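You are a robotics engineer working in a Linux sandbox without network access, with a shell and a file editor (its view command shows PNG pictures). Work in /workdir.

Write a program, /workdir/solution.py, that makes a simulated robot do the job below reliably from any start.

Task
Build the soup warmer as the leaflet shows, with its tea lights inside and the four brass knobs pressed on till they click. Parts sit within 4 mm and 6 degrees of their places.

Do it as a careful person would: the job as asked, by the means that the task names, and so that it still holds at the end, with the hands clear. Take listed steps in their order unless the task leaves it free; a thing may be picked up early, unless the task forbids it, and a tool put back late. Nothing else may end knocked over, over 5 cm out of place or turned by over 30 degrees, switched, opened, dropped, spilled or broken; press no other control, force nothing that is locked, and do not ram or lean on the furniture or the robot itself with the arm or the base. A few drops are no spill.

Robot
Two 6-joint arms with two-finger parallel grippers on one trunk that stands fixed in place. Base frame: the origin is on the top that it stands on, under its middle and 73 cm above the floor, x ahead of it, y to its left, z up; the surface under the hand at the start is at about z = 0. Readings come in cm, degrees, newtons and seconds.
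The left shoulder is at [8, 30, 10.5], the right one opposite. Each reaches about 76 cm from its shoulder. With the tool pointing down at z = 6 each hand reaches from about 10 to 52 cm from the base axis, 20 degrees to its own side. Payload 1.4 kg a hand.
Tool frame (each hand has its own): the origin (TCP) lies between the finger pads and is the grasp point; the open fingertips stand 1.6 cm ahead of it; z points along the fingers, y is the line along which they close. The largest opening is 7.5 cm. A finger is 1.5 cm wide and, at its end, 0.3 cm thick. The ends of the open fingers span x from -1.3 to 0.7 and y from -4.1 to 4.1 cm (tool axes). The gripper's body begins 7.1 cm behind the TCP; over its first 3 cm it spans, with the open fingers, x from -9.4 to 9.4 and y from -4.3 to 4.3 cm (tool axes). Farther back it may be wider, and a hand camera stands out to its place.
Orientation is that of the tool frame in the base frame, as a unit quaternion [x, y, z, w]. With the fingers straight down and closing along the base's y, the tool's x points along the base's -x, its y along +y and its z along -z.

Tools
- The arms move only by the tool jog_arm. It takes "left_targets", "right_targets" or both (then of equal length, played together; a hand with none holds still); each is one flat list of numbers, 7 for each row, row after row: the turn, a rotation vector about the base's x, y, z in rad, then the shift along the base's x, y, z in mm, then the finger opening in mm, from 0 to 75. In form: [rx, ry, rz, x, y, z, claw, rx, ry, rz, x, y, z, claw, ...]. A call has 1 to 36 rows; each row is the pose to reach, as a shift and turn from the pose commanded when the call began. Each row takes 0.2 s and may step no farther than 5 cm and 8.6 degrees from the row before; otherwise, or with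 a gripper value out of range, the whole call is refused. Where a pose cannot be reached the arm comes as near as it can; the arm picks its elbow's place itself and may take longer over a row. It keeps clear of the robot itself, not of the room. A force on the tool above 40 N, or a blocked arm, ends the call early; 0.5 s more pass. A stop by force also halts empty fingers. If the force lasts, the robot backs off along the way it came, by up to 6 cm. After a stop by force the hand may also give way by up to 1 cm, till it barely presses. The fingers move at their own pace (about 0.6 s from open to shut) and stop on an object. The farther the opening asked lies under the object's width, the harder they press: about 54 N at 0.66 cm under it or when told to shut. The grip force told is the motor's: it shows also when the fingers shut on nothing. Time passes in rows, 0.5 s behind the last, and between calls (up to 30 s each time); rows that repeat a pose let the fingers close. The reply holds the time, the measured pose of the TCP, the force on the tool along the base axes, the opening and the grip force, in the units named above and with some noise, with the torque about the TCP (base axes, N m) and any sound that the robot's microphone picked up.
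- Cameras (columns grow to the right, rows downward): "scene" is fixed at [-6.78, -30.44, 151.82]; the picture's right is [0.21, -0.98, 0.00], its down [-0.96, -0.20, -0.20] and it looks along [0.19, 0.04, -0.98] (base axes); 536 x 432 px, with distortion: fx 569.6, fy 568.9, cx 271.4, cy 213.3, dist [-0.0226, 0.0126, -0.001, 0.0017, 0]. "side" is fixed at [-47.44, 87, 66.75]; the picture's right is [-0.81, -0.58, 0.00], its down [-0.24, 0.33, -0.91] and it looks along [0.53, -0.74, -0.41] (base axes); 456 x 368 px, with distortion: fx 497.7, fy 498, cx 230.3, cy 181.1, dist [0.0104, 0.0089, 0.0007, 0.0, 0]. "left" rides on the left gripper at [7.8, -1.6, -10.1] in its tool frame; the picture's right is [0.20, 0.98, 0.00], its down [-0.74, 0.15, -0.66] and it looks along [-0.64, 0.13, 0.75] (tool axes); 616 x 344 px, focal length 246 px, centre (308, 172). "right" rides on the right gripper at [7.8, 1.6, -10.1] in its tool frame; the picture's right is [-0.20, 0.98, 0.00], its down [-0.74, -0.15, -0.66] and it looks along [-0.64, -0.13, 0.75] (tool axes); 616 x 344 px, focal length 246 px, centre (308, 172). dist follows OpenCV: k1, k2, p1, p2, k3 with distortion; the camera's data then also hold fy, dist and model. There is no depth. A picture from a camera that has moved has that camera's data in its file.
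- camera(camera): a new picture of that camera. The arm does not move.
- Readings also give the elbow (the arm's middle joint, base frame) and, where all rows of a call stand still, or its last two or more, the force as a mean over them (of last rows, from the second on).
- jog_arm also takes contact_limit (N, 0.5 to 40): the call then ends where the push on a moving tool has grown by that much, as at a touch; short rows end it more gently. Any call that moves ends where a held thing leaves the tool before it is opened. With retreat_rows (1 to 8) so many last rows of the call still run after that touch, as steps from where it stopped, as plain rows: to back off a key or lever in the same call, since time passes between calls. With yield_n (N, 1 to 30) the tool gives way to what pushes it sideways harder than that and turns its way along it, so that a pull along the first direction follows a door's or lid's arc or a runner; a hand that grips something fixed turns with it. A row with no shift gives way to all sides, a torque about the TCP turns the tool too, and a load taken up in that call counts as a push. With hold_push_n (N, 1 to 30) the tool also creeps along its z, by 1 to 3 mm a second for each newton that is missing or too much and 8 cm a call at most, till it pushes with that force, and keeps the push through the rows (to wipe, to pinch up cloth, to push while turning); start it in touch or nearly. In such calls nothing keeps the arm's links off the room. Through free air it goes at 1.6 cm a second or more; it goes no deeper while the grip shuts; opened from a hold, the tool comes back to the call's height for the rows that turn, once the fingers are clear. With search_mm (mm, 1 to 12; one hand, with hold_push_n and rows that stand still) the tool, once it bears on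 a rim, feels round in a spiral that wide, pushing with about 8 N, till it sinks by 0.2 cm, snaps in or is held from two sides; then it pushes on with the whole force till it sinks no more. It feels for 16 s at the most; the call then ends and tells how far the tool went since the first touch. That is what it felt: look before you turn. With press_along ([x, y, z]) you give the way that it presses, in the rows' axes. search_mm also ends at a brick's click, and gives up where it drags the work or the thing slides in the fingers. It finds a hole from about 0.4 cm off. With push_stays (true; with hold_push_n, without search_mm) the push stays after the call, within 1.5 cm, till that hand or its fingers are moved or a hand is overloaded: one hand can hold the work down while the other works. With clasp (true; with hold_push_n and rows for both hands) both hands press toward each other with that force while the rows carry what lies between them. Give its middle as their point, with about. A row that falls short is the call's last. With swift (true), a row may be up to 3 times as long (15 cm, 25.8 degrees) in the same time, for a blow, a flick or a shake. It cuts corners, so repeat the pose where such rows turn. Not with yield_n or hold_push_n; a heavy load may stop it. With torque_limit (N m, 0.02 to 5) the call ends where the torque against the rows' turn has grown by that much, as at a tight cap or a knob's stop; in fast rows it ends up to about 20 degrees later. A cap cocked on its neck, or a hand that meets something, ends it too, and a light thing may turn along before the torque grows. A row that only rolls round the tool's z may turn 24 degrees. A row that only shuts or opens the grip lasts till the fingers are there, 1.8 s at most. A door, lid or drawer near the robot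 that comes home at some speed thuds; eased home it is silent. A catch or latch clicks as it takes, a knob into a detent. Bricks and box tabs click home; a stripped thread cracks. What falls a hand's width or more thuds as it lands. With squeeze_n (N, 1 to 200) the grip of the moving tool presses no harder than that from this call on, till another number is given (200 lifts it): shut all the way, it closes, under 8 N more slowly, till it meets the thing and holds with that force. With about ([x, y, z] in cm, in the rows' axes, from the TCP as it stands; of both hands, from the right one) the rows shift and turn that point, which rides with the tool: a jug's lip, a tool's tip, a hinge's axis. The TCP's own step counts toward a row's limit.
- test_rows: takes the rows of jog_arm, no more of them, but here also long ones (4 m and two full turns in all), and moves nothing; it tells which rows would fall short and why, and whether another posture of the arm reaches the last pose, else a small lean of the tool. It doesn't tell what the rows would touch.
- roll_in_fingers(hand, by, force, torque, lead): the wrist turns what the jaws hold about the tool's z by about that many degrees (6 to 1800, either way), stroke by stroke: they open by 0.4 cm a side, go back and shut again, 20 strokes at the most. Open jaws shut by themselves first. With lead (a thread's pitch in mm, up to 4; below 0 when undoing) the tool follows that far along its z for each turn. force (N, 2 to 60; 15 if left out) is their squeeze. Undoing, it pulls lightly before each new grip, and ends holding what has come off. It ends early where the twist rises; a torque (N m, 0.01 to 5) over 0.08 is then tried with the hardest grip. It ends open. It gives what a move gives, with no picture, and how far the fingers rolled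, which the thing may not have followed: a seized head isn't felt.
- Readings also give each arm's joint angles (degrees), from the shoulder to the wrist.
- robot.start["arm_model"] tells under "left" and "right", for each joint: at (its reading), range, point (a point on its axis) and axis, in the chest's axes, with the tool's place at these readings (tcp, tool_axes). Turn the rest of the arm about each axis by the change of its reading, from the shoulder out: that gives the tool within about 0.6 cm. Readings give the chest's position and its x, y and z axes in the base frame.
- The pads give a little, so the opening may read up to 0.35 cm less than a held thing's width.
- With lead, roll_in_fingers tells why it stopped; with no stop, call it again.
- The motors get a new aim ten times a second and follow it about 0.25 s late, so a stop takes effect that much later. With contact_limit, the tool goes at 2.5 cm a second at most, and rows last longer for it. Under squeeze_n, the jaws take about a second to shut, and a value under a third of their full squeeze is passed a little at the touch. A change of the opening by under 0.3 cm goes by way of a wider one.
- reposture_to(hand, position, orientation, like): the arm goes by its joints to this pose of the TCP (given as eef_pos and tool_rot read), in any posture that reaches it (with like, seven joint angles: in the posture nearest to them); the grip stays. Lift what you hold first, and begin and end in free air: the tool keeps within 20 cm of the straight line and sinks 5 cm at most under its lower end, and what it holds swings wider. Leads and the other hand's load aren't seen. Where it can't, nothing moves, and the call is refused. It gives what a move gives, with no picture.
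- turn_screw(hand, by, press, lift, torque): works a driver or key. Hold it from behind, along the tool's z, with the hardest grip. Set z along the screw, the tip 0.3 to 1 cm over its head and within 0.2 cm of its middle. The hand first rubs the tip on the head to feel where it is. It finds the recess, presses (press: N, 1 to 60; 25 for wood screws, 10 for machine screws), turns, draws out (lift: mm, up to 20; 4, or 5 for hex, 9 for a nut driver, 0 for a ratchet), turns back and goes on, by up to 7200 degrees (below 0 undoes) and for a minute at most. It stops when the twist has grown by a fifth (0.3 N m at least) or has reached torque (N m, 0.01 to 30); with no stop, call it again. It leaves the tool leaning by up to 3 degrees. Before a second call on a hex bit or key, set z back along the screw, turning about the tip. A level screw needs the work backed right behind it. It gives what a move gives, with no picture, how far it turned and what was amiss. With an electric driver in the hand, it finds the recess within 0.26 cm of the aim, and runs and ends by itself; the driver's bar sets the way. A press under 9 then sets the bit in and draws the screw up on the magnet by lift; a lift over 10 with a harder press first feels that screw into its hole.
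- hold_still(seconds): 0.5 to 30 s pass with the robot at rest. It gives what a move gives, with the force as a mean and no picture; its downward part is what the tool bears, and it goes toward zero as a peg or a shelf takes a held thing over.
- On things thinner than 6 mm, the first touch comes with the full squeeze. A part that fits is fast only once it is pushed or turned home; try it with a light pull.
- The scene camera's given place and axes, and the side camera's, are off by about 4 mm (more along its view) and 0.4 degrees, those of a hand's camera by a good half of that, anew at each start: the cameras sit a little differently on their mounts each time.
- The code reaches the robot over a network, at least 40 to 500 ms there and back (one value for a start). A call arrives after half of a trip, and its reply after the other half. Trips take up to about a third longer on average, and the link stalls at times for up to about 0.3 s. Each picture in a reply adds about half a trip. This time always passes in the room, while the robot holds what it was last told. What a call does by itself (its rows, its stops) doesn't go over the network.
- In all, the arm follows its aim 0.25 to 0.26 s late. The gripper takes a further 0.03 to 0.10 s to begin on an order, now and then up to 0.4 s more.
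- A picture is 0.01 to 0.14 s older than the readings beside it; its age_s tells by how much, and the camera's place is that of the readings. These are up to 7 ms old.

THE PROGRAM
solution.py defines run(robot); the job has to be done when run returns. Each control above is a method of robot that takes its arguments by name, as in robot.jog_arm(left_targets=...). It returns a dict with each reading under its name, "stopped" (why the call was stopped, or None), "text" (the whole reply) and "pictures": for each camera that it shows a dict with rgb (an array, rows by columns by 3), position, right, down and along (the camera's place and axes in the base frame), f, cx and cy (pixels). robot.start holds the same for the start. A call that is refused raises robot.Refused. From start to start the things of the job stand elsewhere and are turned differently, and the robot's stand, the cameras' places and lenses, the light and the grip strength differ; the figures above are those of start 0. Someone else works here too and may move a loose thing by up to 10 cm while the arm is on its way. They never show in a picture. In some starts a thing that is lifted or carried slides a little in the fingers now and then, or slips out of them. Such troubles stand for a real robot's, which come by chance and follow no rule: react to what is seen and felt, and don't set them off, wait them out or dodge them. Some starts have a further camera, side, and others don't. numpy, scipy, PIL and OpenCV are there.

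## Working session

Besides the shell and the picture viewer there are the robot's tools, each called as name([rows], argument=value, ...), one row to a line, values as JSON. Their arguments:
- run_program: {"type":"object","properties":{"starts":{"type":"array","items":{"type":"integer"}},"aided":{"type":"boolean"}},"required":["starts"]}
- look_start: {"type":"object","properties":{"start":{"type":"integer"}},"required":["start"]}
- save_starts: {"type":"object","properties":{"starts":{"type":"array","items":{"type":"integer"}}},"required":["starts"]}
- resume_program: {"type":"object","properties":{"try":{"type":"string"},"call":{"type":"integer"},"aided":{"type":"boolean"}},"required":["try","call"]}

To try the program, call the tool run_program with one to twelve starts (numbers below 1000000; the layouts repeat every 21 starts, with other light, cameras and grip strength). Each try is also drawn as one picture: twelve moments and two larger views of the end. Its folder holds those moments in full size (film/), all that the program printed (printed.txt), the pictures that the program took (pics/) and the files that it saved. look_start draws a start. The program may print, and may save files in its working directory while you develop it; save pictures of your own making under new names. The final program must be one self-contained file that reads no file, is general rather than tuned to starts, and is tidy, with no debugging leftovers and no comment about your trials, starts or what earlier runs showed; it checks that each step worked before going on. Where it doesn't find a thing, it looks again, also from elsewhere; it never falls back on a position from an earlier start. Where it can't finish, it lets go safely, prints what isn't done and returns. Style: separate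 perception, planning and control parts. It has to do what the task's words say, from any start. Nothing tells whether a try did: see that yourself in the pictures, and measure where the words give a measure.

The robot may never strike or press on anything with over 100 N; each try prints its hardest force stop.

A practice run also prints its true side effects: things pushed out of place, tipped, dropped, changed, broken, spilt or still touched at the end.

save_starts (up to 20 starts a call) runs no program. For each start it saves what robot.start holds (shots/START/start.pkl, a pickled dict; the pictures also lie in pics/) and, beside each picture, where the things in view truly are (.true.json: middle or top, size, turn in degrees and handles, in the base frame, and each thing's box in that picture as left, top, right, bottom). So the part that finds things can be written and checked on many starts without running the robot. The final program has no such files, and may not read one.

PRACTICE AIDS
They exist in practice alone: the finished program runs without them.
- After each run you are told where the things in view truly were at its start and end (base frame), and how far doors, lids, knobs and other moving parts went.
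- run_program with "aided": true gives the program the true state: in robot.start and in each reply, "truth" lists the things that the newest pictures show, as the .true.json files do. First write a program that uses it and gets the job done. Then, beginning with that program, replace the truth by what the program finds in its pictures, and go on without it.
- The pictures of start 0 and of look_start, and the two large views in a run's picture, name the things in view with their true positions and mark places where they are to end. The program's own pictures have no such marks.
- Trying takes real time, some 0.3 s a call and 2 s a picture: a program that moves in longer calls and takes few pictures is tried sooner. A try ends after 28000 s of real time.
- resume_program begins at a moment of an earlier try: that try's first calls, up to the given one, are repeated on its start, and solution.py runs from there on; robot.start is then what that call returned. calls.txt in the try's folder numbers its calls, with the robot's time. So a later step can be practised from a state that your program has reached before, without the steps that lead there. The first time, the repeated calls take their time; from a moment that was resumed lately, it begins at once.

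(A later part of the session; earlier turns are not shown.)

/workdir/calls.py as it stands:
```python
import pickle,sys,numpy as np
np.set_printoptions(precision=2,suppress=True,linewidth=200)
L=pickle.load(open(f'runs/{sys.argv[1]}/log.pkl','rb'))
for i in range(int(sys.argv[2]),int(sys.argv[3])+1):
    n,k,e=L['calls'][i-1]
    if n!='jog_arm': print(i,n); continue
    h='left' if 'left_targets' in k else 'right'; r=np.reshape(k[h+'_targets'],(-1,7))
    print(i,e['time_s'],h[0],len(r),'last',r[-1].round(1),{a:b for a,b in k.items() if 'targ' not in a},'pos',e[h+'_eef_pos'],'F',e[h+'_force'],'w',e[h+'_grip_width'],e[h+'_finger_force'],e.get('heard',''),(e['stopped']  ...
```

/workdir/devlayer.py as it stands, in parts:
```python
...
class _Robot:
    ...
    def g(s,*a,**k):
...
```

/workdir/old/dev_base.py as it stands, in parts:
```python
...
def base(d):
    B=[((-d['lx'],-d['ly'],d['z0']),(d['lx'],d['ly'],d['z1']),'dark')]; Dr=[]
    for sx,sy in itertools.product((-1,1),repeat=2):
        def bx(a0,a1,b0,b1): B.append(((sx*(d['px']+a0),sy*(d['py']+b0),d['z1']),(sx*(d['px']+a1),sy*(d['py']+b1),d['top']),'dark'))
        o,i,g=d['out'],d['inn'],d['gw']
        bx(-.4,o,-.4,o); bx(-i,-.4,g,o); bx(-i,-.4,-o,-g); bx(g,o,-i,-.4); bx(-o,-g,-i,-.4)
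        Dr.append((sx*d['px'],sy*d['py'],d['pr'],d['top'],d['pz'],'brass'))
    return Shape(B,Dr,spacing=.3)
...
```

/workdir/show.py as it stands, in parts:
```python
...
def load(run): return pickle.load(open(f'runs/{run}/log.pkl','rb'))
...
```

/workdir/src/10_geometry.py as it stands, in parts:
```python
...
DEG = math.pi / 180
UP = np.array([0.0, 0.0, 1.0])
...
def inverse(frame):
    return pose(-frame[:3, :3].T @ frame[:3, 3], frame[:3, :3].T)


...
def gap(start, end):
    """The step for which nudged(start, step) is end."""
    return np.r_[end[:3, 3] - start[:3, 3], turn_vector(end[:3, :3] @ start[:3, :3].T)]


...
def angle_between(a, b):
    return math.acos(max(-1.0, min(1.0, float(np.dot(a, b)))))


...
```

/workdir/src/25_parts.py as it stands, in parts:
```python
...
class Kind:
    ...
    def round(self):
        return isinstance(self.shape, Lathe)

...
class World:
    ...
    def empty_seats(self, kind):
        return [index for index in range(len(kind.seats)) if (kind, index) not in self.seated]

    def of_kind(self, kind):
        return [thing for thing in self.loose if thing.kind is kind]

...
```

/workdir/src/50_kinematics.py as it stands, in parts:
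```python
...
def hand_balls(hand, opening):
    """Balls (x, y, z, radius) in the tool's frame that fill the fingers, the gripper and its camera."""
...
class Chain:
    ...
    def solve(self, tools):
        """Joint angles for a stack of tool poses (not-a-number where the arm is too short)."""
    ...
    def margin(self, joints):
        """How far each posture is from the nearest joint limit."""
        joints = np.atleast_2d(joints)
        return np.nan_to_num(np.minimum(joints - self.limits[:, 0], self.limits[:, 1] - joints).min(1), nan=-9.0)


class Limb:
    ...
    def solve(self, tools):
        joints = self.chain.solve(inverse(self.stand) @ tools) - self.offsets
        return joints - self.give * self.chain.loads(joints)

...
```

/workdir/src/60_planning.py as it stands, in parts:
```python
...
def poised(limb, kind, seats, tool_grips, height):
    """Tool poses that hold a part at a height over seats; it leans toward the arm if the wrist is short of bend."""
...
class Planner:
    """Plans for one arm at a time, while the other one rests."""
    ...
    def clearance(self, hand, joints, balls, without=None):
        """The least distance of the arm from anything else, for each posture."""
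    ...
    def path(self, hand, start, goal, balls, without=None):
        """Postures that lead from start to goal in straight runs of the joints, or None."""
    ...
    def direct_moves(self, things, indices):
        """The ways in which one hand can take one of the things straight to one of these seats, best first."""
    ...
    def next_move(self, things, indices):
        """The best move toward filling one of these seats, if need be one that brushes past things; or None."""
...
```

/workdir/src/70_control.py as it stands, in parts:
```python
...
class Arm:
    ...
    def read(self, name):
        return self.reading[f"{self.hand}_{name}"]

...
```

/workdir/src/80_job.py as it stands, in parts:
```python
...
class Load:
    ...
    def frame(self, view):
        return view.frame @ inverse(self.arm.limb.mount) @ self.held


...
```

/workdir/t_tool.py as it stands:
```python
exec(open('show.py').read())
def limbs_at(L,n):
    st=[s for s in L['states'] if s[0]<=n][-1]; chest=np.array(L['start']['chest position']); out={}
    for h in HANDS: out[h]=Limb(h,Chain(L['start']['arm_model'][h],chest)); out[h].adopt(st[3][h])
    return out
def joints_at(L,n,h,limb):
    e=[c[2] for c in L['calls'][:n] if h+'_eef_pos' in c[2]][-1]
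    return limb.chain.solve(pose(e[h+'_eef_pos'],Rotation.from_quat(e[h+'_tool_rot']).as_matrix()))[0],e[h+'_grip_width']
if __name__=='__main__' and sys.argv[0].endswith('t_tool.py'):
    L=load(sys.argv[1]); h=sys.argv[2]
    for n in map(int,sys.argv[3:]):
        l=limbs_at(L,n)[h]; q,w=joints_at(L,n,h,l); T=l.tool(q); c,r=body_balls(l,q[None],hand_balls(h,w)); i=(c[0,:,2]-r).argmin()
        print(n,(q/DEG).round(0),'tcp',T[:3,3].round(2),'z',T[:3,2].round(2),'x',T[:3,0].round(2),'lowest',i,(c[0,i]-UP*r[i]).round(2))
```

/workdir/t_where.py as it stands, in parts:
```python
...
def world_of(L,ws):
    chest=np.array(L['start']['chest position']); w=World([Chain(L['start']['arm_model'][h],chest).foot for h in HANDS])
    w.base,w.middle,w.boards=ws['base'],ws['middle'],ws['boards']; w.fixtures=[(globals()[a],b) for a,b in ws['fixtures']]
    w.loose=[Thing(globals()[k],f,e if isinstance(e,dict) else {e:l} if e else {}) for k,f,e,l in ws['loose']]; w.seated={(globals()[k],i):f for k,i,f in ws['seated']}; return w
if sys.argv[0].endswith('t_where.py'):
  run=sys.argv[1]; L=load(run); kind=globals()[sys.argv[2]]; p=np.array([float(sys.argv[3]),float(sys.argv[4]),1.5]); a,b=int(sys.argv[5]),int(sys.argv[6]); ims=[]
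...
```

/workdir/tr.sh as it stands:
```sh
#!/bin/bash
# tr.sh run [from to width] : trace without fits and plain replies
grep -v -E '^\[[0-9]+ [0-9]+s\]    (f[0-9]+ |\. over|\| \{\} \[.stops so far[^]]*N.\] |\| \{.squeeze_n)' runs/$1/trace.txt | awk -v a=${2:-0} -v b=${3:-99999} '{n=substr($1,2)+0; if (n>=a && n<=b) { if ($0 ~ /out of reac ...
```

run_program(starts=[44,46,49,51,53,54,55,57,58,62,61,56], aided=true)

```text
start 44: the program ran to its end; ended at 1022 s after 786 calls; force stops 0; side effects: warmer knob is still touched; picture: runs/027_start44/film.png
truly, at the start (base frame, cm): warmer base middle [32.3, 2.2, 4.8], turned -87.0 degrees; candle cup middle [21.7, 40.4, 1.8], turned 83.0 degrees; tea light middle [25.4, 33.1, 1.8], turned 68.0 degrees; candle cup middle [36.2, 51.4, 0.9], turned -147.0 degrees; tea light middle [9.4, 13.3, 0.9], turned -9.0 degrees; candle cup middle [19.1, 22.5, 1.8], turned -32.0 degrees; tea light middle [16.5, -8.6, 0.9], turned -57.0 degrees; long flower tile middle [44.2, -30.5, 3.7], turned -90.0 degrees; long flower tile middle [38.8, -30.5, 3.7], turned -90.0 degrees; short flower tile middle [33.0, -23.7, 3.7], turned -90.0 degrees; short flower tile middle [33.0, -37.3, 3.7], turned -90.0 degrees; warmer grate middle [39.0, 30.5, 2.4], turned -90.0 degrees; brass corner knob middle [42.1, -17.1, 1.8], turned 78.0 degrees; brass corner knob middle [19.4, 8.4, 0.9], turned -148.0 degrees; brass corner knob middle [15.9, -1.3, 0.9], turned -15.0 degrees; brass corner knob middle [20.1, -45.7, 1.3], turned -170.0 degrees
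truly, at the end (base frame, cm): warmer base middle [32.3, 2.2, 4.8], turned -87.0 degrees; candle cup middle [32.0, 8.2, 2.7], turned -3.0 degrees; tea light middle [32.1, 8.2, 3.1], turned 18.0 degrees; candle cup middle [32.6, -3.8, 2.7], turned 139.0 degrees; tea light middle [32.4, 2.0, 3.1], turned 9.0 degrees; candle cup middle [32.3, 2.1, 2.7], turned -75.0 degrees; tea light middle [32.7, -3.7, 3.1], turned -70.0 degrees; long flower tile middle [26.9, 2.0, 4.6], turned 93.0 degrees; long flower tile middle [37.9, 2.5, 4.6], turned 93.0 degrees; short flower tile middle [32.8, -7.9, 4.6], turned -178.0 degrees; short flower tile middle [32.0, 12.2, 4.6], turned 3.0 degrees; warmer grate middle [32.4, 2.2, 8.1], turned -87.0 degrees; brass corner knob middle [38.3, -7.6, 9.4], turned 96.0 degrees; brass corner knob middle [26.4, 11.9, 9.4], turned -117.0 degrees; brass corner knob middle [27.3, -8.1, 9.4], turned -44.0 degrees; brass corner knob middle [37.6, 12.8, 12.6], turned -33.0 degrees
ValueError: cannot convert float NaN to integer
seated 14 calls 786 time 1021.7 cpu 106 | 388 a long tile cannot be seated as it is held

start 46: the program ran to its end; ended at 1397 s after 848 calls; force stops 0; side effects: none; picture: runs/027_start46/film.png
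truly, at the start (base frame, cm): warmer base middle [33.0, -10.0, 4.8], turned -90.0 degrees; candle cup middle [12.5, 18.0, 0.9], turned -144.0 degrees; tea light middle [22.6, 20.2, 1.8], turned 139.0 degrees; candle cup middle [20.6, 1.5, 0.9], turned -36.0 degrees; tea light middle [35.0, 36.1, 1.3], turned -57.0 degrees; candle cup middle [25.1, 29.4, 1.8], turned 42.0 degrees; tea light middle [30.8, 5.0, 1.3], turned 90.0 degrees; long flower tile middle [44.2, -40.5, 3.7], turned -90.0 degrees; long flower tile middle [38.8, -40.5, 3.7], turned -90.0 degrees; short flower tile middle [33.0, -33.7, 3.7], turned -90.0 degrees; short flower tile middle [33.0, -47.3, 3.7], turned -90.0 degrees; warmer grate middle [39.0, 20.5, 2.4], turned -90.0 degrees; brass corner knob middle [14.4, -11.6, 0.9], turned -64.0 degrees; brass corner knob middle [15.1, -53.4, 0.9], turned -102.0 degrees; brass corner knob middle [32.3, -55.5, 1.3], turned 118.0 degrees; brass corner knob middle [42.0, -25.5, 1.3], turned -54.0 degrees
truly, at the end (base frame, cm): warmer base middle [33.0, -10.0, 4.8], turned -90.0 degrees; candle cup middle [32.9, -16.1, 2.7], turned 125.0 degrees; tea light middle [33.1, -4.0, 3.1], turned 109.0 degrees; candle cup middle [33.0, -10.0, 2.7], turned -96.0 degrees; tea light middle [33.0, -9.9, 3.1], turned 154.0 degrees; candle cup middle [33.1, -3.9, 2.7], turned -33.0 degrees; tea light middle [33.0, -16.2, 3.1], turned 42.0 degrees; long flower tile middle [38.5, -9.9, 4.6], turned 90.0 degrees; long flower tile middle [27.6, -10.0, 4.6], turned 90.0 degrees; short flower tile middle [33.0, -20.0, 4.6], turned 0.0 degrees; short flower tile middle [33.1, 0.1, 4.6], turned 0.0 degrees; warmer grate middle [32.9, -9.9, 8.1], turned -90.0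 degrees; brass corner knob middle [27.5, -20.0, 9.4], turned -109.0 degrees; brass corner knob middle [38.5, 0.0, 9.4], turned -170.0 degrees; brass corner knob middle [27.5, 0.0, 9.4], turned -106.0 degrees; brass corner knob middle [38.5, -20.0, 9.4], turned -58.0 degrees
seated 15 calls 848 time 1397.1 cpu 124 |

start 49: the program ran to its end; ended at 1453 s after 890 calls; force stops 0; side effects: none; picture: runs/027_start49/film.png
truly, at the start (base frame, cm): warmer base middle [28.6, -13.9, 4.8], turned -82.0 degrees; candle cup middle [31.4, 35.8, 0.9], turned -33.0 degrees; tea light middle [15.0, -11.3, 0.9], turned -33.0 degrees; candle cup middle [5.1, -9.6, 0.9], turned -91.0 degrees; tea light middle [22.9, 30.5, 1.4], turned -19.0 degrees; candle cup middle [16.2, 5.0, 1.8], turned -120.0 degrees; tea light middle [4.4, 14.2, 0.9], turned 91.0 degrees; long flower tile middle [39.2, -45.5, 3.7], turned -90.0 degrees; long flower tile middle [33.8, -45.5, 3.7], turned -90.0 degrees; short flower tile middle [28.0, -38.7, 3.7], turned -90.0 degrees; short flower tile middle [28.0, -52.3, 3.7], turned -90.0 degrees; warmer grate middle [34.0, 15.5, 2.4], turned -90.0 degrees; brass corner knob middle [26.9, -66.9, 0.9], turned 173.0 degrees; brass corner knob middle [13.0, -22.5, 0.9], turned -56.0 degrees; brass corner knob middle [34.2, -26.5, 1.1], turned -175.0 degrees; brass corner knob middle [13.2, -60.6, 0.9], turned 179.0 degrees
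truly, at the end (base frame, cm): warmer base middle [28.6, -13.9, 4.8], turned -82.0 degrees; candle cup middle [29.6, -19.9, 2.7], turned 136.0 degrees; tea light middle [28.6, -14.0, 3.1], turned -38.0 degrees; candle cup middle [27.7, -8.0, 2.7], turned -52.0 degrees; tea light middle [27.7, -7.9, 3.1], turned -148.0 degrees; candle cup middle [28.6, -13.9, 2.7], turned -156.0 degrees; tea light middle [29.6, -19.8, 3.1], turned 2.0 degrees; long flower tile middle [34.0, -13.1, 4.6], turned 98.0 degrees; long flower tile middle [23.1, -14.6, 4.6], turned 98.0 degrees; short flower tile middle [30.0, -23.8, 4.6], turned 8.0 degrees; short flower tile middle [27.1, -4.0, 4.6], turned 8.0 degrees; warmer grate middle [28.6, -13.8, 8.1], turned -82.0 degrees; brass corner knob middle [21.7, -4.8, 9.4], turned -75.0 degrees; brass corner knob middle [32.6, -3.2, 9.4], turned -48.0 degrees; brass corner knob middle [24.6, -24.6, 9.4], turned -155.0 degrees; brass corner knob middle [35.5, -23.0, 9.4], turned -68.0 degrees
seated 15 calls 890 time 1452.7 cpu 150 |

start 51: the program ran to its end; ended at 1134 s after 831 calls; force stops 0; side effects: none; picture: runs/027_start51/film.png
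truly, at the start (base frame, cm): warmer base middle [33.5, -0.3, 4.8], turned -88.0 degrees; candle cup middle [28.2, 39.5, 1.8], turned -90.0 degrees; tea light middle [21.5, 5.0, 0.9], turned 14.0 degrees; candle cup middle [28.2, 30.5, 1.8], turned -90.0 degrees; tea light middle [17.6, 34.0, 1.4], turned 179.0 degrees; candle cup middle [18.6, -2.6, 0.9], turned -65.0 degrees; tea light middle [17.2, 17.3, 1.3], turned 171.0 degrees; long flower tile middle [44.2, -30.5, 3.7], turned -90.0 degrees; long flower tile middle [38.8, -30.5, 3.7], turned -90.0 degrees; short flower tile middle [33.0, -23.7, 3.7], turned -90.0 degrees; short flower tile middle [33.0, -37.3, 3.7], turned -90.0 degrees; warmer grate middle [39.0, 30.5, 2.4], turned -90.0 degrees; brass corner knob middle [23.6, -13.0, 0.9], turned -70.0 degrees; brass corner knob middle [51.8, -24.6, 0.9], turned 147.0 degrees; brass corner knob middle [12.4, 5.5, 0.9], turned 105.0 degrees; brass corner knob middle [14.1, -24.9, 0.9], turned -70.0 degrees
truly, at the end (base frame, cm): warmer base middle [33.5, -0.4, 4.8], turned -88.0 degrees; candle cup middle [33.3, -0.3, 2.7], turned -178.0 degrees; tea light middle [33.2, 5.6, 3.1], turned 46.0 degrees; candle cup middle [33.3, 5.6, 2.7], turned -132.0 degrees; tea light middle [33.7, -6.3, 3.1], turned -28.0 degrees; candle cup middle [33.6, -6.4, 2.7], turned -94.0 degrees; tea light middle [33.3, -0.2, 3.1], turned 142.0 degrees; long flower tile middle [27.9, -0.5, 4.6], turned -88.0 degrees; long flower tile middle [38.9, -0.2, 4.6], turned -88.0 degrees; short flower tile middle [33.9, -10.3, 4.6], turned -178.0 degrees; short flower tile middle [33.2, 9.6, 4.6], turned 2.0 degrees; warmer grate middle [33.4, -0.4, 8.1], turned -88.0 degrees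; brass corner knob middle [38.6, 9.8, 9.4], turned -92.0 degrees; brass corner knob middle [39.3, -10.2, 9.4], turned -120.0 degrees; brass corner knob middle [27.6, 9.5, 9.4], turned 138.0 degrees; brass corner knob middle [28.3, -10.5, 9.4], turned 98.0 degrees
seated 15 calls 831 time 1133.9 cpu 129 |

start 53: the program ran to its end; ended at 1099 s after 859 calls; force stops 0; side effects: none; picture: runs/027_start53/film.png
truly, at the start (base frame, cm): warmer base middle [30.0, -5.0, 4.8], turned -94.0 degrees; candle cup middle [2.9, 14.1, 0.9], turned 111.0 degrees; tea light middle [42.5, 6.6, 0.9], turned 161.0 degrees; candle cup middle [19.6, 44.8, 1.4], turned 20.0 degrees; tea light middle [20.0, 35.2, 1.8], turned -103.0 degrees; candle cup middle [9.1, -5.2, 0.9], turned 114.0 degrees; tea light middle [18.1, 20.0, 1.6], turned -174.0 degrees; long flower tile middle [44.2, -35.5, 3.7], turned -90.0 degrees; long flower tile middle [38.8, -35.5, 3.7], turned -90.0 degrees; short flower tile middle [33.0, -28.7, 3.7], turned -90.0 degrees; short flower tile middle [33.0, -42.3, 3.7], turned -90.0 degrees; warmer grate middle [38.5, 29.3, 2.4], turned -90.0 degrees; brass corner knob middle [16.8, -4.4, 0.9], turned -166.0 degrees; brass corner knob middle [41.3, -14.9, 0.9], turned 170.0 degrees; brass corner knob middle [14.0, -30.9, 0.9], turned -153.0 degrees; brass corner knob middle [25.2, -49.3, 1.8], turned 83.0 degrees
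truly, at the end (base frame, cm): warmer base middle [30.0, -5.0, 4.8], turned -94.0 degrees; candle cup middle [29.9, -5.1, 2.7], turned -134.0 degrees; tea light middle [29.9, -5.2, 3.1], turned 142.0 degrees; candle cup middle [30.5, 1.0, 2.7], turned -64.0 degrees; tea light middle [30.6, 1.0, 3.1], turned 166.0 degrees; candle cup middle [29.6, -11.0, 2.7], turned 122.0 degrees; tea light middle [29.6, -11.1, 3.1], turned 85.0 degrees; long flower tile middle [24.5, -4.6, 4.6], turned 86.0 degrees; long flower tile middle [35.5, -5.3, 4.6], turned 86.0 degrees; short flower tile middle [29.4, -14.9, 4.6], turned 176.0 degrees; short flower tile middle [30.7, 5.0, 4.6], turned -4.0 degrees; warmer grate middle [30.0, -4.9, 8.1], turned -94.0 degrees; brass corner knob middle [34.8, -15.3, 9.4], turned 144.0 degrees; brass corner knob middle [25.2, 5.3, 9.4], turned -165.0 degrees; brass corner knob middle [36.2, 4.6, 9.4], turned 158.0 degrees; brass corner knob middle [23.8, -14.6, 9.4], turned 170.0 degrees
seated 15 calls 859 time 1098.6 cpu 135 | 42 the left camera did not find the base | 767 a knob lies where it cannot be gripped

start 54: the program ran to its end; ended at 487 s after 289 calls; force stops 0; side effects: none; picture: runs/027_start54/film.png
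truly, at the start (base frame, cm): warmer base middle [35.1, 17.7, 4.8], turned -93.0 degrees; candle cup middle [29.2, 71.6, 0.9], turned 152.0 degrees; tea light middle [25.1, 40.2, 1.8], turned -64.0 degrees; candle cup middle [13.6, 52.7, 0.9], turned 43.0 degrees; tea light middle [11.9, 43.9, 0.9], turned -104.0 degrees; candle cup middle [17.0, 28.8, 0.9], turned -106.0 degrees; tea light middle [12.2, 14.3, 0.9], turned 134.0 degrees; long flower tile middle [43.9, -10.4, 3.7], turned -89.0 degrees; long flower tile middle [38.5, -10.5, 3.7], turned -89.0 degrees; short flower tile middle [32.6, -3.8, 3.7], turned -89.0 degrees; short flower tile middle [32.8, -17.4, 3.7], turned -89.0 degrees; warmer grate middle [39.0, 50.5, 2.4], turned -90.0 degrees; brass corner knob middle [8.8, -7.0, 0.9], turned 47.0 degrees; brass corner knob middle [13.5, 2.8, 0.9], turned -44.0 degrees; brass corner knob middle [28.5, -14.8, 1.8], turned 29.0 degrees; brass corner knob middle [14.3, -6.8, 0.9], turned 78.0 degrees
truly, at the end (base frame, cm): warmer base middle [35.1, 17.7, 4.8], turned -93.0 degrees; candle cup middle [35.5, 23.7, 2.7], turned 103.0 degrees; tea light middle [25.1, 40.2, 1.8], turned -64.0 degrees; candle cup middle [34.8, 11.8, 2.7], turned -65.0 degrees; tea light middle [11.9, 43.9, 0.9], turned -104.0 degrees; candle cup middle [11.1, 26.3, 0.9], turned -105.0 degrees; tea light middle [12.2, 14.3, 0.9], turned 134.0 degrees; long flower tile middle [43.9, -10.4, 3.7], turned -89.0 degrees; long flower tile middle [38.5, -10.5, 3.7], turned -89.0 degrees; short flower tile middle [32.6, -3.8, 3.7], turned -89.0 degrees; short flower tile middle [32.8, -17.4, 3.7], turned -89.0 degrees; warmer grate middle [39.0, 50.5, 2.4], turned -90.0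 degrees; brass corner knob middle [8.8, -7.0, 0.9], turned 47.0 degrees; brass corner knob middle [13.5, 2.8, 0.9], turned -44.0 degrees; brass corner knob middle [28.5, -14.8, 1.8], turned 29.0 degrees; brass corner knob middle [14.3, -6.8, 0.9], turned 78.0 degrees
Not done, because a cup lies where it cannot be gripped. Still to be fitted: 1 x cup, 3 x tea light, 2 x long tile, 2 x short tile, 1 x grate, 4 x knob.
seated 2 calls 289 time 486.7 cpu 84 | 215 a cup lies where it cannot be gripped | 224 a cup lies where it cannot be gripped | 232 a cup lies where it cannot be gripped | 242 a cup lies where it cannot be gripped | 250 a cup lies where it cannot be gripped | 258 a cup lies where

start 55: the program ran to its end; ended at 998 s after 832 calls; force stops 0; side effects: none; picture: runs/027_start55/film.png
truly, at the start (base frame, cm): warmer base middle [35.6, -20.9, 4.8], turned -100.0 degrees; candle cup middle [20.5, -16.0, 0.9], turned -147.0 degrees; tea light middle [21.6, 25.0, 1.6], turned -61.0 degrees; candle cup middle [28.2, 10.5, 1.8], turned -90.0 degrees; tea light middle [9.0, 1.3, 0.9], turned 161.0 degrees; candle cup middle [25.7, -2.9, 1.8], turned 141.0 degrees; tea light middle [9.6, 11.4, 0.9], turned -154.0 degrees; long flower tile middle [44.2, -50.5, 3.7], turned -90.0 degrees; long flower tile middle [38.8, -50.5, 3.7], turned -90.0 degrees; short flower tile middle [33.0, -43.7, 3.7], turned -90.0 degrees; short flower tile middle [33.0, -57.3, 3.7], turned -90.0 degrees; warmer grate middle [39.0, 10.5, 2.4], turned -90.0 degrees; brass corner knob middle [25.8, -63.0, 1.8], turned -20.0 degrees; brass corner knob middle [32.2, -65.6, 1.3], turned 23.0 degrees; brass corner knob middle [58.3, -47.6, 0.9], turned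 37.0 degrees; brass corner knob middle [20.9, -62.7, 1.8], turned -5.0 degrees
truly, at the end (base frame, cm): warmer base middle [35.6, -20.9, 4.8], turned -100.0 degrees; candle cup middle [35.6, -21.1, 2.7], turned -166.0 degrees; tea light middle [36.5, -14.9, 3.1], turned 104.0 degrees; candle cup middle [34.6, -26.8, 2.7], turned -101.0 degrees; tea light middle [34.7, -26.7, 3.1], turned 120.0 degrees; candle cup middle [36.6, -15.0, 2.7], turned 117.0 degrees; tea light middle [35.5, -20.9, 3.1], turned 141.0 degrees; long flower tile middle [41.0, -21.9, 4.6], turned 80.0 degrees; long flower tile middle [30.2, -20.0, 4.6], turned 80.0 degrees; short flower tile middle [33.9, -30.8, 4.6], turned -10.0 degrees; short flower tile middle [37.4, -11.1, 4.6], turned -10.0 degrees; warmer grate middle [35.6, -20.9, 8.1], turned -100.0 degrees; brass corner knob middle [31.9, -10.1, 9.4], turned 74.0 degrees; brass corner knob middle [42.7, -12.1, 9.4], turned 122.0 degrees; brass corner knob middle [39.2, -31.7, 9.4], turned 41.0 degrees; brass corner knob middle [28.4, -29.8, 9.4], turned 59.0 degrees
seated 15 calls 832 time 998.2 cpu 95 |

start 57: the program ran to its end; ended at 1047 s after 864 calls; force stops 1, the hardest at 40 N; side effects: none; picture: runs/027_start57/film.png
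truly, at the start (base frame, cm): warmer base middle [31.7, 7.9, 4.8], turned -87.0 degrees; candle cup middle [19.1, 44.8, 1.8], turned -163.0 degrees; tea light middle [23.5, 56.5, 0.9], turned 5.0 degrees; candle cup middle [44.1, 19.5, 0.9], turned -82.0 degrees; tea light middle [19.3, 15.9, 0.9], turned -29.0 degrees; candle cup middle [19.4, 26.0, 1.8], turned -100.0 degrees; tea light middle [19.0, 0.7, 0.9], turned 177.0 degrees; long flower tile middle [44.2, -20.5, 3.7], turned -90.0 degrees; long flower tile middle [38.8, -20.5, 3.7], turned -90.0 degrees; short flower tile middle [33.0, -13.7, 3.7], turned -90.0 degrees; short flower tile middle [33.0, -27.3, 3.7], turned -90.0 degrees; warmer grate middle [37.6, 38.8, 2.4], turned -89.0 degrees; brass corner knob middle [11.7, -10.7, 0.9], turned 59.0 degrees; brass corner knob middle [51.6, -18.0, 0.9], turned 114.0 degrees; brass corner knob middle [17.9, -19.1, 1.3], turned -15.0 degrees; brass corner knob middle [45.2, -5.4, 1.3], turned 59.0 degrees
truly, at the end (base frame, cm): warmer base middle [31.8, 7.9, 4.8], turned -87.0 degrees; candle cup middle [31.6, 7.9, 2.7], turned 93.0 degrees; tea light middle [31.5, 13.8, 3.1], turned -97.0 degrees; candle cup middle [32.1, 2.0, 2.7], turned -110.0 degrees; tea light middle [31.9, 1.9, 3.1], turned 35.0 degrees; candle cup middle [31.5, 13.9, 2.7], turned -172.0 degrees; tea light middle [31.6, 7.8, 3.1], turned -135.0 degrees; long flower tile middle [37.3, 8.3, 4.6], turned -87.0 degrees; long flower tile middle [26.3, 7.8, 4.6], turned -87.0 degrees; short flower tile middle [31.3, 18.0, 4.6], turned 3.0 degrees; short flower tile middle [32.3, -2.1, 4.6], turned -177.0 degrees; warmer grate middle [31.8, 7.9, 8.1], turned -87.0 degrees; brass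 corner knob middle [26.7, -2.3, 9.4], turned 47.0 degrees; brass corner knob middle [37.7, -1.8, 9.4], turned 162.0 degrees; brass corner knob middle [36.8, 18.2, 9.4], turned 102.0 degrees; brass corner knob middle [25.8, 17.7, 9.4], turned 128.0 degrees
seated 15 calls 864 time 1047.1 cpu 130 |

start 58: the program ran to its end; ended at 1108 s after 837 calls; force stops 0; side effects: none; picture: runs/027_start58/film.png
truly, at the start (base frame, cm): warmer base middle [26.7, 19.9, 4.8], turned -73.0 degrees; candle cup middle [25.4, 53.7, 1.8], turned 93.0 degrees; tea light middle [27.7, 42.5, 1.8], turned -130.0 degrees; candle cup middle [4.3, 46.1, 0.9], turned -108.0 degrees; tea light middle [31.7, 66.1, 1.3], turned 112.0 degrees; candle cup middle [5.9, 63.4, 0.9], turned 93.0 degrees; tea light middle [21.1, 36.8, 1.8], turned 83.0 degrees; long flower tile middle [43.0, -10.5, 3.7], turned -89.0 degrees; long flower tile middle [37.6, -10.6, 3.7], turned -89.0 degrees; short flower tile middle [31.7, -3.9, 3.7], turned -89.0 degrees; short flower tile middle [32.0, -17.5, 3.7], turned -89.0 degrees; warmer grate middle [39.0, 50.5, 2.4], turned -90.0 degrees; brass corner knob middle [11.6, 16.8, 0.9], turned -91.0 degrees; brass corner knob middle [45.0, 21.2, 0.9], turned 56.0 degrees; brass corner knob middle [9.3, 5.8, 0.9], turned -26.0 degrees; brass corner knob middle [28.3, -9.5, 1.8], turned 95.0 degrees
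truly, at the end (base frame, cm): warmer base middle [26.7, 19.9, 4.8], turned -73.0 degrees; candle cup middle [26.6, 19.8, 2.7], turned 19.0 degrees; tea light middle [26.6, 19.7, 3.1], turned 172.0 degrees; candle cup middle [28.5, 14.0, 2.7], turned 104.0 degrees; tea light middle [28.4, 14.0, 3.1], turned 23.0 degrees; candle cup middle [25.0, 25.5, 2.7], turned -39.0 degrees; tea light middle [25.0, 25.4, 3.1], turned 23.0 degrees; long flower tile middle [21.5, 18.3, 4.6], turned -73.0 degrees; long flower tile middle [32.0, 21.5, 4.6], turned -73.0 degrees; short flower tile middle [23.7, 29.4, 4.6], turned 17.0 degrees; short flower tile middle [29.7, 10.3, 4.6], turned -163.0 degrees; warmer grate middle [26.8, 19.8, 8.1], turned -73.0 degrees; brass corner knob middle [35.0, 11.9, 9.4], turned -89.0 degrees; brass corner knob middle [24.4, 8.7, 9.4], turned -1.0 degrees; brass corner knob middle [29.0, 31.0, 9.4], turned 36.0 degrees; brass corner knob middle [18.5, 27.8, 9.4], turned 153.0 degrees
seated 15 calls 837 time 1108.4 cpu 125 | 370 a pose is out of reach | 712 a knob slipped out of the fingers

start 62: the program ran to its end; ended at 941 s after 773 calls; force stops 1, the hardest at 40 N; side effects: none; picture: runs/027_start62/film.png
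truly, at the start (base frame, cm): warmer base middle [29.2, -21.2, 4.8], turned 157.0 degrees; candle cup middle [21.3, 29.5, 0.9], turned 162.0 degrees; tea light middle [6.3, 13.5, 0.9], turned -87.0 degrees; candle cup middle [11.5, 1.2, 0.9], turned -141.0 degrees; tea light middle [43.9, -5.8, 0.9], turned -50.0 degrees; candle cup middle [26.0, 0.2, 1.8], turned 5.0 degrees; tea light middle [22.7, 10.8, 1.8], turned 5.0 degrees; long flower tile middle [44.2, -50.5, 3.7], turned -90.0 degrees; long flower tile middle [38.8, -50.5, 3.7], turned -90.0 degrees; short flower tile middle [33.0, -43.7, 3.7], turned -90.0 degrees; short flower tile middle [33.0, -57.3, 3.7], turned -90.0 degrees; warmer grate middle [39.0, 10.5, 2.4], turned -90.0 degrees; brass corner knob middle [4.4, -47.0, 0.9], turned -97.0 degrees; brass corner knob middle [15.7, -32.6, 1.1], turned -148.0 degrees; brass corner knob middle [25.6, -37.3, 1.8], turned -112.0 degrees; brass corner knob middle [12.7, -70.0, 0.9], turned -18.0 degrees
truly, at the end (base frame, cm): warmer base middle [29.2, -21.2, 4.8], turned 157.0 degrees; candle cup middle [23.8, -18.9, 2.7], turned -11.0 degrees; tea light middle [23.6, -19.0, 3.1], turned -171.0 degrees; candle cup middle [29.3, -21.3, 2.7], turned 165.0 degrees; tea light middle [34.8, -23.5, 3.1], turned -104.0 degrees; candle cup middle [34.7, -23.5, 2.7], turned -34.0 degrees; tea light middle [29.3, -21.4, 3.1], turned -34.0 degrees; long flower tile middle [27.1, -26.3, 4.6], turned -23.0 degrees; long flower tile middle [31.5, -16.2, 4.6], turned -23.0 degrees; short flower tile middle [20.1, -17.2, 4.6], turned 67.0 degrees; short flower tile middle [38.5, -25.1, 4.6], turned 67.0 degrees; warmer grate middle [29.3, -21.2, 8.1], turned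 -23.0 degrees; brass corner knob middle [22.2, -12.2, 9.4], turned 76.0 degrees; brass corner knob middle [40.6, -20.1, 9.4], turned -161.0 degrees; brass corner knob middle [17.8, -22.3, 9.4], turned -46.0 degrees; brass corner knob middle [36.2, -30.2, 9.4], turned 49.0 degrees
seated 15 calls 773 time 941.3 cpu 104 |

start 61: the program ran to its end; ended at 673 s after 515 calls; force stops 0; side effects: warmer tile is still touched; picture: runs/027_start61/film.png
truly, at the start (base frame, cm): warmer base middle [35.7, 1.3, 4.8], turned 74.0 degrees; candle cup middle [34.0, 49.7, 0.9], turned 39.0 degrees; tea light middle [13.1, 46.3, 0.9], turned -155.0 degrees; candle cup middle [17.9, -2.8, 0.9], turned -106.0 degrees; tea light middle [11.6, 13.6, 0.9], turned -163.0 degrees; candle cup middle [20.4, 5.7, 0.9], turned 50.0 degrees; tea light middle [21.5, 17.9, 1.8], turned -93.0 degrees; long flower tile middle [43.0, -29.9, 3.7], turned -92.0 degrees; long flower tile middle [37.6, -29.8, 3.7], turned -92.0 degrees; short flower tile middle [32.0, -22.8, 3.7], turned -92.0 degrees; short flower tile middle [31.6, -36.4, 3.7], turned -92.0 degrees; warmer grate middle [39.0, 30.5, 2.4], turned -90.0 degrees; brass corner knob middle [22.8, -32.4, 1.8], turned -56.0 degrees; brass corner knob middle [15.8, -8.9, 0.9], turned -44.0 degrees; brass corner knob middle [5.9, -45.4, 0.9], turned -89.0 degrees; brass corner knob middle [27.3, -36.0, 1.8], turned -128.0 degrees
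truly, at the end (base frame, cm): warmer base middle [35.7, 1.3, 4.8], turned 74.0 degrees; candle cup middle [35.7, 1.3, 2.7], turned -54.0 degrees; tea light middle [33.8, -4.4, 3.1], turned 63.0 degrees; candle cup middle [33.9, -4.5, 2.7], turned -129.0 degrees; tea light middle [35.7, 1.4, 3.1], turned -152.0 degrees; candle cup middle [37.4, 7.1, 2.7], turned 48.0 degrees; tea light middle [37.5, 7.1, 3.1], turned -94.0 degrees; long flower tile middle [30.4, 2.9, 4.6], turned -106.0 degrees; long flower tile middle [41.0, -0.2, 4.6], turned -106.0 degrees; short flower tile middle [10.0, -47.2, 19.9], turned 107.0 degrees; short flower tile middle [32.9, -8.3, 4.6], turned -16.0 degrees; warmer grate middle [39.0, 30.5, 2.4], turned -90.0 degrees; brass corner knob middle [22.8, -32.4, 1.8], turned -56.0 degrees; brass corner knob middle [15.8, -8.9, 0.9], turned -44.0 degrees; brass corner knob middle [5.9, -45.4, 0.9], turned -89.0 degrees; brass corner knob middle [27.3, -36.0, 1.8], turned -128.0 degrees
Not done, because a short tile took too many tries. Still to be fitted: 1 x short tile, 1 x grate, 4 x knob.
seated 9 calls 514 time 672.9 cpu 60 | 450 a short tile cannot be seated as it is held | 482 a short tile cannot be seated as it is held | 511 a short tile cannot be seated as it is held

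start 56: the program ran to its end; ended at 895 s after 728 calls; force stops 0; side effects: none; picture: runs/027_start56/film.png
truly, at the start (base frame, cm): warmer base middle [36.1, 22.7, 4.8], turned -92.0 degrees; candle cup middle [27.3, 64.8, 1.7], turned -84.0 degrees; tea light middle [21.5, 63.0, 1.8], turned -90.0 degrees; candle cup middle [28.2, 50.5, 1.8], turned -90.0 degrees; tea light middle [7.1, 48.7, 0.9], turned -43.0 degrees; candle cup middle [24.0, 41.2, 1.8], turned -7.0 degrees; tea light middle [17.0, 24.0, 0.9], turned -82.0 degrees; long flower tile middle [42.9, -9.4, 3.7], turned -92.0 degrees; long flower tile middle [37.5, -9.2, 3.7], turned -92.0 degrees; short flower tile middle [31.9, -2.3, 3.7], turned -92.0 degrees; short flower tile middle [31.5, -15.9, 3.7], turned -92.0 degrees; warmer grate middle [39.0, 50.5, 2.4], turned -90.0 degrees; brass corner knob middle [35.4, 4.2, 1.8], turned 75.0 degrees; brass corner knob middle [22.3, 12.8, 0.9], turned -130.0 degrees; brass corner knob middle [29.6, -24.9, 1.1], turned 1.0 degrees; brass corner knob middle [22.2, -31.1, 0.9], turned -123.0 degrees
truly, at the end (base frame, cm): warmer base middle [36.1, 22.7, 4.8], turned -92.0 degrees; candle cup middle [36.0, 22.6, 2.7], turned 164.0 degrees; tea light middle [35.9, 16.6, 3.1], turned 179.0 degrees; candle cup middle [36.2, 28.6, 2.7], turned -92.0 degrees; tea light middle [36.0, 22.6, 3.1], turned -164.0 degrees; candle cup middle [35.9, 16.6, 2.7], turned -69.0 degrees; tea light middle [36.1, 28.7, 3.1], turned -68.0 degrees; long flower tile middle [41.6, 22.6, 4.6], turned -91.0 degrees; long flower tile middle [30.6, 22.8, 4.6], turned -92.0 degrees; short flower tile middle [35.7, 12.8, 4.6], turned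 -2.0 degrees; short flower tile middle [36.3, 32.7, 4.6], turned -2.0 degrees; warmer grate middle [36.1, 22.7, 8.1], turned -91.0 degrees; brass corner knob middle [30.3, 12.9, 9.4], turned 89.0 degrees; brass corner knob middle [30.9, 32.9, 9.4], turned -72.0 degrees; brass corner knob middle [41.3, 12.6, 9.4], turned -106.0 degrees; brass corner knob middle [41.9, 32.6, 9.4], turned 56.0 degrees
seated 15 calls 728 time 894.5 cpu 102 |
```

```bash
cd /workdir; grep -A30 Traceback runs/027_start44/trace.txt | grep -v "^ *\^" | tail -12 | cut -c1-170; grep -E "^\[78[0-9] " runs/027_start44/trace.txt | cut -c1-130 | tail -5; ./tr.sh 027_start44 362 420 140 | head -14; echo; ./tr.sh 027_start54 170 235 170 | head -30; echo; ./tr.sh 027_start61 425 515 150 | uniq | head -40
```

```text
  File "solution.py", line 2061, in advance
    self.seat(move.index)
    ~~~~~~~~~^^^^^^^^^^^^
  File "solution.py", line 2213, in g
    try: return f(s,*a,**k)
                ~^^^^^^^^^^
  File "solution.py", line 2019, in seat
    if not self.insert():
           ~~~~~~~~~~~^^
  File "solution.py", line 1999, in insert
    base = self.sight_load()[0]
           ~~~~~~~~~~~~~~~^^
[783 1019s]    f619 BASE sup 0.61 n171 d0.5 at [32.68  0.79  0.07] T0 moved [-0.8 -0.3  0.7  0.2 -0.1 -0.2]
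[783 1019s]    f620 PIN sup 0.67 n20 d1.9 at [37.9  11.01  8.79] T0 moved [ 0.5  0.6  0.   0.   0.  -0. ]
[783 1019s]    . in [ 2.9  0.5 12.3  0.1 -1.1  0.3] 0.45 1.23 [0. 0.]
[786 1022s]    -> truth [37.6, 12.8, 12.6] y-33.0 T1 NOT
[786 1022s] Traceback (most recent call last):
[364] -> truth [26.9, 2.0, 4.6] y93.0 T0 SEATED
[364] examine long tile[39.3 -32.6 3.7]T0 right
[370] -> truth [38.8, -30.5, 3.7] y-90.0 T0 long tile[38.5 -32.4 3.7]T0r+0.06
[370] pick right long tile[38.5 -32.4 3.7]T0r c2.4 ->0 [38.1 0.9 4.6]T0 pitch10
[383] seat 0
[384] ? (row 24: joint 4 at its end (1 is at the shoulder); short by 0.3 cm an
[388] TROUBLE a long tile cannot be seated as it is held
[388] -> truth [37.6, 2.6, 12.7] y92.0 T6 NOT
[388] recover
[389] set_down
[390] ? (row 36: joint 6 at its end (1 is at the shoulder); short by 0.5 cm an
[401] examine long tile[38.5 -32.4 3.7]T0r right
[407] -> truth [38.7, -29.2, 3.7] y-90.0 T3 long tile[38.5 -31. 3.7]T1r-0.25
[407] pick right long tile[38.5 -31. 3.7]T1r c2.3 ->0 [38.1 1. 4.6]T0 pitch10

[171] -> cup[15. 54.1 0.8]T0
[171] examine cup[15. 54.1 0.8]T0 left
[177] -> truth [17.0, 28.8, 0.9] y-106.0 T0
[177] search cup
[193] -> cup[16.8 28.9 0.8]T0
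[193] examine cup[16.8 28.9 0.8]T0 left
[199] -> truth [11.1, 26.3, 0.9] y-105.0 T0 cup[11.1 26.8 0.8]T0
[199] examine cup[11.1 26.8 0.8]T0 left
[207] -> truth [11.1, 26.3, 0.9] y-105.0 T0 cup[11.2 26.5 0.9]T0l-0.18
[207] examine cup[11.2 26.5 0.9]T0l left
[215] -> truth [11.1, 26.3, 0.9] y-105.0 T0 cup[11.1 26.5 0.9]T0l-0.23
[215] TROUBLE a cup lies where it cannot be gripped
[215] recover
[216] examine cup[11.1 26.5 0.9]T0l left
[220] TROUBLE the left arm cannot get to a place
[224] -> truth [11.1, 26.3, 0.9] y-105.0 T0 cup[11.2 26.5 0.9]T0l-0.09
[224] TROUBLE a cup lies where it cannot be gripped
[224] recover
[224] examine cup[11.2 26.5 0.9]T0l left
[232] -> truth [11.1, 26.3, 0.9] y-105.0 T0 cup[11.2 26.5 0.9]T0l-0.24
[232] TROUBLE a cup lies where it cannot be gripped
[232] recover
[233] examine cup[11.2 26.5 0.9]T0l left
[233] TROUBLE the left arm cannot get to a place

[425] . in [0.2 0.6 55.2 0. 0. -0.1] 5.3 5.53 [0. 0.]
[427] . in [0.3 0.8 38.5 -0. -0.2 -0.1] 3.8 3.86 [0. 0.]
[429] . in [-0.2 0.6 1.1 -0.2 -0.1 -0.1] -0.15 0.12 [0. 0.]
[431] confirm short tile 0 right
[432] -> truth [32.9, -8.3, 4.6] y-16.0 T0 SEATED
[432] examine short tile[31.7 -23.2 3.7]T0 right
[438] -> truth [32.0, -22.8, 3.7] y-92.0 T0 short tile[31.7 -23.1 3.7]T0r+0.12
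[438] pick right short tile[31.7 -23.1 3.7]T0r c3.9 ->1 [38.5 10.5 4.6]T0 pitch35
[450] seat 1
[450] TROUBLE a short tile cannot be seated as it is held
[450] -> truth [32.9, -8.3, 4.6] y-16.0 T0 NOT
[450] recover
[451] set_down
[458] examine short tile[31.7 -23.1 3.7]T0r right
[464] -> truth [32.0, -22.8, 3.7] y-92.0 T0 short tile[31.7 -22.9 3.7]T0r+0.10
[464] pick right short tile[31.7 -22.9 3.7]T0r c3.9 ->1 [38.5 10.5 4.6]T0 pitch35
[477] seat 1
[478] ? (row 24: joint 4 at its end (1 is at the shoulder); short by 1.1 cm an
 REACH 480 joint 4 at its end (1 is at the shoulder
[482] TROUBLE a short tile cannot be seated as it is held
[482] -> truth [38.5, 10.3, 13.0] y163.0 T6 NOT
[482] recover
[482] set_down
[490] examine short tile[31.7 -22.9 3.7]T0r right
[496] -> truth [32.0, -22.7, 3.7] y-92.0 T0 short tile[31.7 -22.9 3.7]T0r+0.06
[496] pick right short tile[31.7 -22.9 3.7]T0r c4.5 ->1 [38.8 10.6 4.6]T0 pitch40
[507] seat 1
[511] TROUBLE a short tile cannot be seated as it is held
[511] -> truth [38.9, 10.5, 13.5] y162.0 T6 NOT
[511] recover
[511] set_down
[511] TROUBLE the right arm cannot get to a place
[511] recover
[511] set_down
[511] TROUBLE the right arm cannot get to a place
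[511] recover
[511] set_down
[511] TROUBLE the right arm cannot get to a place
[511] recover
[511] set_down
```

```bash
cd /workdir; export OMP_NUM_THREADS=1; tail -4 runs/027_start61/trace.txt | cut -c1-250; python3 calls.py 027_start61 507 515 | cut -c1-170; cat > t_y1.py <<'E'
exec(open('t_where.py').read().split("if sys.argv[0].endswith('t_where")[0])
L=load(sys.argv[1]); n=int(sys.argv[2]); K=globals()[sys.argv[3]]
st=[s for s in L['states'] if s[0]<=n][-1]; w=world_of(L,st[2]); P=Planner(limbs_at(L,n),w); P.rests=st[4]
for m in P.direct_moves(w.of_kind(K),w.empty_seats(K)): print(m.hand,round(m.cost,1),m.index,m.thing.frame[:2,3],m.grip[:3,3],round(angle_between(m.grip[:3,2],-UP)/DEG))
m=P.next_move(w.of_kind(K),w.empty_seats(K)); print(m.cost,P.daring); limb=P.limbs[m.hand]; print('foot',limb.chain.foot,limb.offsets/DEG,'base',w.base[:2,3],'leaflet',w.fixtures[1][1][:2,3])
def rep(grip):
    for h in (0,K.entry/2,K.entry,K.hover):
        j=limb.solve(poised(limb,K,m.place,grip,h)); print(round(h,1),(j/DEG).round(1),(limb.chain.margin(j)/DEG).round(1),P.clearance(m.hand,j,hand_balls(m.hand,1.3)).round(2))
rep(m.grip)
for f in [f for f in L['fits'] if f['n']>n and f['axes'] is not None and f['reach']==5][:1]:
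    held=inverse(f['views'][0][1]@inverse(limb.mount))@f['F'][0]; g=gap(inverse(m.grip),held); print(g[:3],g[3:]/DEG); rep(inverse(held))
E
python3 t_y1.py 027_start61 438 SHORT_TILES; python3 t_y1.py 027_start61 496 SHORT_TILES;  python3 t_y1.py 027_start44 370 LONG_TILES
```

```text
[511 664s]   TROUBLE the right arm cannot get to a place
[511 664s] recover
[511 664s] set_down
[511 664s]   TROUBLE the right arm cannot get to a place
507 camera
508 test_rows
509 660.9 r 13 last [ -0.4  -0.   -1.1 117.8  76.3 130.9   0. ] {} pos [43.65, -15.27, 21.77] F [3.0, 1.4, 1.6] w 0.42 59.2  
510 663.7 r 11 last [  0.4  -0.3  -0.7 -49.3 256.3 -70.5   0. ] {} pos [38.78, 10.37, 14.92] F [-1.7, -4.2, -2.6] w 0.42 58.6  
511 camera
512 test_rows
513 670.1 r 24 last [   0.1    0.4   -0.6  -77.8 -569.1   84.5    0. ] {} pos [31.07, -46.47, 23.2] F [5.7, -0.9, 3.8] w 0.42 58.5  
514 672.9 r 10 last [   0.1   -0.    -0.3 -204.1   -9.6  -20.7    0. ] {} pos [10.64, -47.5, 21.3] F [-1.2, -2.4, 1.8] w 0.42 58.8  
right 3.9 1 [ 31.71 -23.09] [-0.12  0.    1.22] 35
left 6.5 1 [ 31.71 -23.09] [1.29 0.   1.19] 45
3.873755685233081 0
foot [  5.99 -30.01   0.  ] [-0.33 -0.32  0.57 -0.68  0.58 -2.05] base [35.62  0.98] leaflet [47.63  0.34]
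0 [[ 57.4  55.4  39.   74.5 122.2  72.9]] [13.5] [1.01]
3.9 [[ 57.   52.   36.7  77.2 121.2  72.6]] [10.8] [3.]
7.7 [[ 56.5  50.7  30.3  81.7 120.3  72.5]] [6.3] [3.]
8.8 [[ 56.4  51.1  27.1  83.7 120.   72.4]] [4.3] [3.]
[ 0.08  0.   -0.1 ] [-0.65 -0.15  0.27]
0 [[ 57.3  57.2  35.6  76.8 122.2  72.9]] [11.2] [0.99]
3.9 [[ 56.9  54.   33.   79.6 121.3  72.7]] [8.4] [3.]
7.7 [[ 56.4  53.6  24.9  85.1 120.3  72.5]] [2.9] [3.]
8.8 [[ 56.3  55.   19.5  88.2 120.   72.4]] [-0.2] [3.]
right 4.5 1 [ 31.72 -22.87] [-0.17  0.    1.21] 40
left 6.6 1 [ 31.72 -22.87] [1.29 0.   1.19] 45
4.542838491583052 0
foot [  5.99 -30.01   0.  ] [-0.33 -0.32  0.57 -0.68  0.58 -2.05] base [35.86  1.09] leaflet [47.63  0.34]
0 [[ 58.8  54.2  42.5  71.4 127.3  73.9]] [16.6] [0.94]
3.9 [[ 58.4  50.5  40.7  73.8 126.4  73.7]] [14.2] [3.]
7.7 [[ 58.   48.6  35.8  77.7 125.6  73.6]] [10.3] [3.]
8.8 [[ 57.9  48.4  33.5  79.2 125.3  73.5]] [8.8] [3.]
[-0.    0.01 -0.15] [-0.74  0.2   0.02]
0 [[ 58.8  55.6  40.2  73.2 127.7  74.4]] [14.8] [0.8]
3.9 [[ 58.4  52.   38.3  75.6 126.9  74.2]] [12.4] [3.]
7.7 [[ 58.   50.3  32.8  79.8 126.   74.1]] [8.2] [3.]
8.8 [[ 57.9  50.3  30.2  81.4 125.8  74. ]] [6.6] [3.]
right 2.4 0 [ 38.52 -32.45] [-3.69  0.    1.23] 10
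2.370446920214207 0
foot [  5.98 -30.02   0.  ] [-0.31  0.64  0.69  0.93  1.47  0.97] base [32.62  0.68] leaflet [48.73 -2.07]
0 [[ 43.3  36.4  69.8  65.2  80.2 -49.7]] [22.8] [2.53]
3.9 [[ 43.2  36.6  60.8  74.1  80.2 -49.8]] [13.9] [3.]
7.7 [[ 44.   35.6  53.7  80.3  82.  -49.3]] [7.7] [3.]
8.8 [[ 45.1  32.2  56.9  77.7  84.5 -48.5]] [10.3] [3.]
[-0.09 -0.01 -0.11] [ 0.29 -0.42 -0.27]
0 [[ 43.3  36.9  69.3  65.8  80.3 -49.6]] [22.2] [2.43]
3.9 [[ 43.2  37.1  60.3  74.7  80.3 -49.6]] [13.3] [3.]
7.7 [[ 44.2  35.3  54.4  79.8  82.5 -48.9]] [8.2] [3.]
8.8 [[ 45.3  31.9  57.6  77.3  85.1 -48.1]] [10.7] [3.]Traceback (most recent call last):
  File "/workdir/calls.py", line 5, in <module>
    n,k,e=L['calls'][i-1]
          ~~~~~~~~~~^^^^^
IndexError: list index out of range
```

```bash
cd /workdir; export OMP_NUM_THREADS=1; tail -6 runs/027_start61/calls.txt | cut -c1-200; cat > t_y3.py <<'E'
exec(open('t_where.py').read().split("if sys.argv[0].endswith('t_where")[0])
L=load('027_start61')
S=[s for s in L['states'] if s[0]==511 and s[1]=='travel']; print(len(S)); st=S[0]
w=world_of(L,st[2]); P=Planner(limbs_at(L,511),w); P.rests=st[4]; h,a,b,balls=st[5]; print(a/DEG,b/DEG,P.clearance(h,np.array([a,b]),balls)); print(P.path(h,a,b,balls))
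print(S[-1][5][1]/DEG)
E
python3 t_y3.py
```

```text
509 660.9 s jog_arm
510 663.7 s jog_arm
511 663.8 s camera
512 664.7 s test_rows
513 670.1 s jog_arm
514 672.9 s jog_arm
85
[ 57.85  55.27  19.96  87.54 125.72  74.17] [nan nan nan nan nan nan] [nan nan]Traceback (most recent call last):
  File "/workdir/t_y3.py", line 4, in <module>
    w=world_of(L,st[2]); P=Planner(limbs_at(L,511),w); P.rests=st[4]; h,a,b,balls=st[5]; print(a/DEG,b/DEG,P.clearance(h,np.array([a,b]),balls)); print(P.path(h,a,b,balls))
                                                                                                                                                        ~~~~~~^^^^^^^^^^^^^
  File "/workdir/src/60_planning.py", line 142, in path
    nodes += list(self.random.uniform(np.r_[low, np.radians([-35, 55, 30, 65, -90])],
                  ~~~~~~~~~~~~~~~~~~~^^^^^^^^^^^^^^^^^^^^^^^^^^^^^^^^^^^^^^^^^^^^^^^^
                                      np.r_[high, np.radians([25, 120, 85, 115, 90])], (40, 6)))
                                      ^^^^^^^^^^^^^^^^^^^^^^^^^^^^^^^^^^^^^^^^^^^^^^^^^^^^^^^^^
  File "numpy/random/_generator.pyx", line 1111, in numpy.random._generator.Generator.uniform
OverflowError: Range exceeds valid bounds
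```

```bash
cd /workdir; export OMP_NUM_THREADS=1; a=$(grep -E "^\[(207|215) " runs/027_start54/trace.txt | grep -o "f[0-9]* CUP" | tr -dc '0-9\n'); grep " cal " runs/027_start54/trace.txt | tail -2 | cut -c1-200; python3 show.py 027_start54 $a r=0 s=1.2 c=2
```

```text
[49 82s]    cal left 6 rms 0.78 [ 0.23  0.15 -0.33  0.26  1.27 -2.04] [ 0.33 -0.03 -0.28] [ 0.21 -0.12 -0.05]
[49 82s]    cal right 6 rms 0.71 [ 0.19 -0.35  0.2  -0.54 -0.15 -3.14] [-0.07  0.18  0.14] [ 0.36  0.26 -0.01]
```

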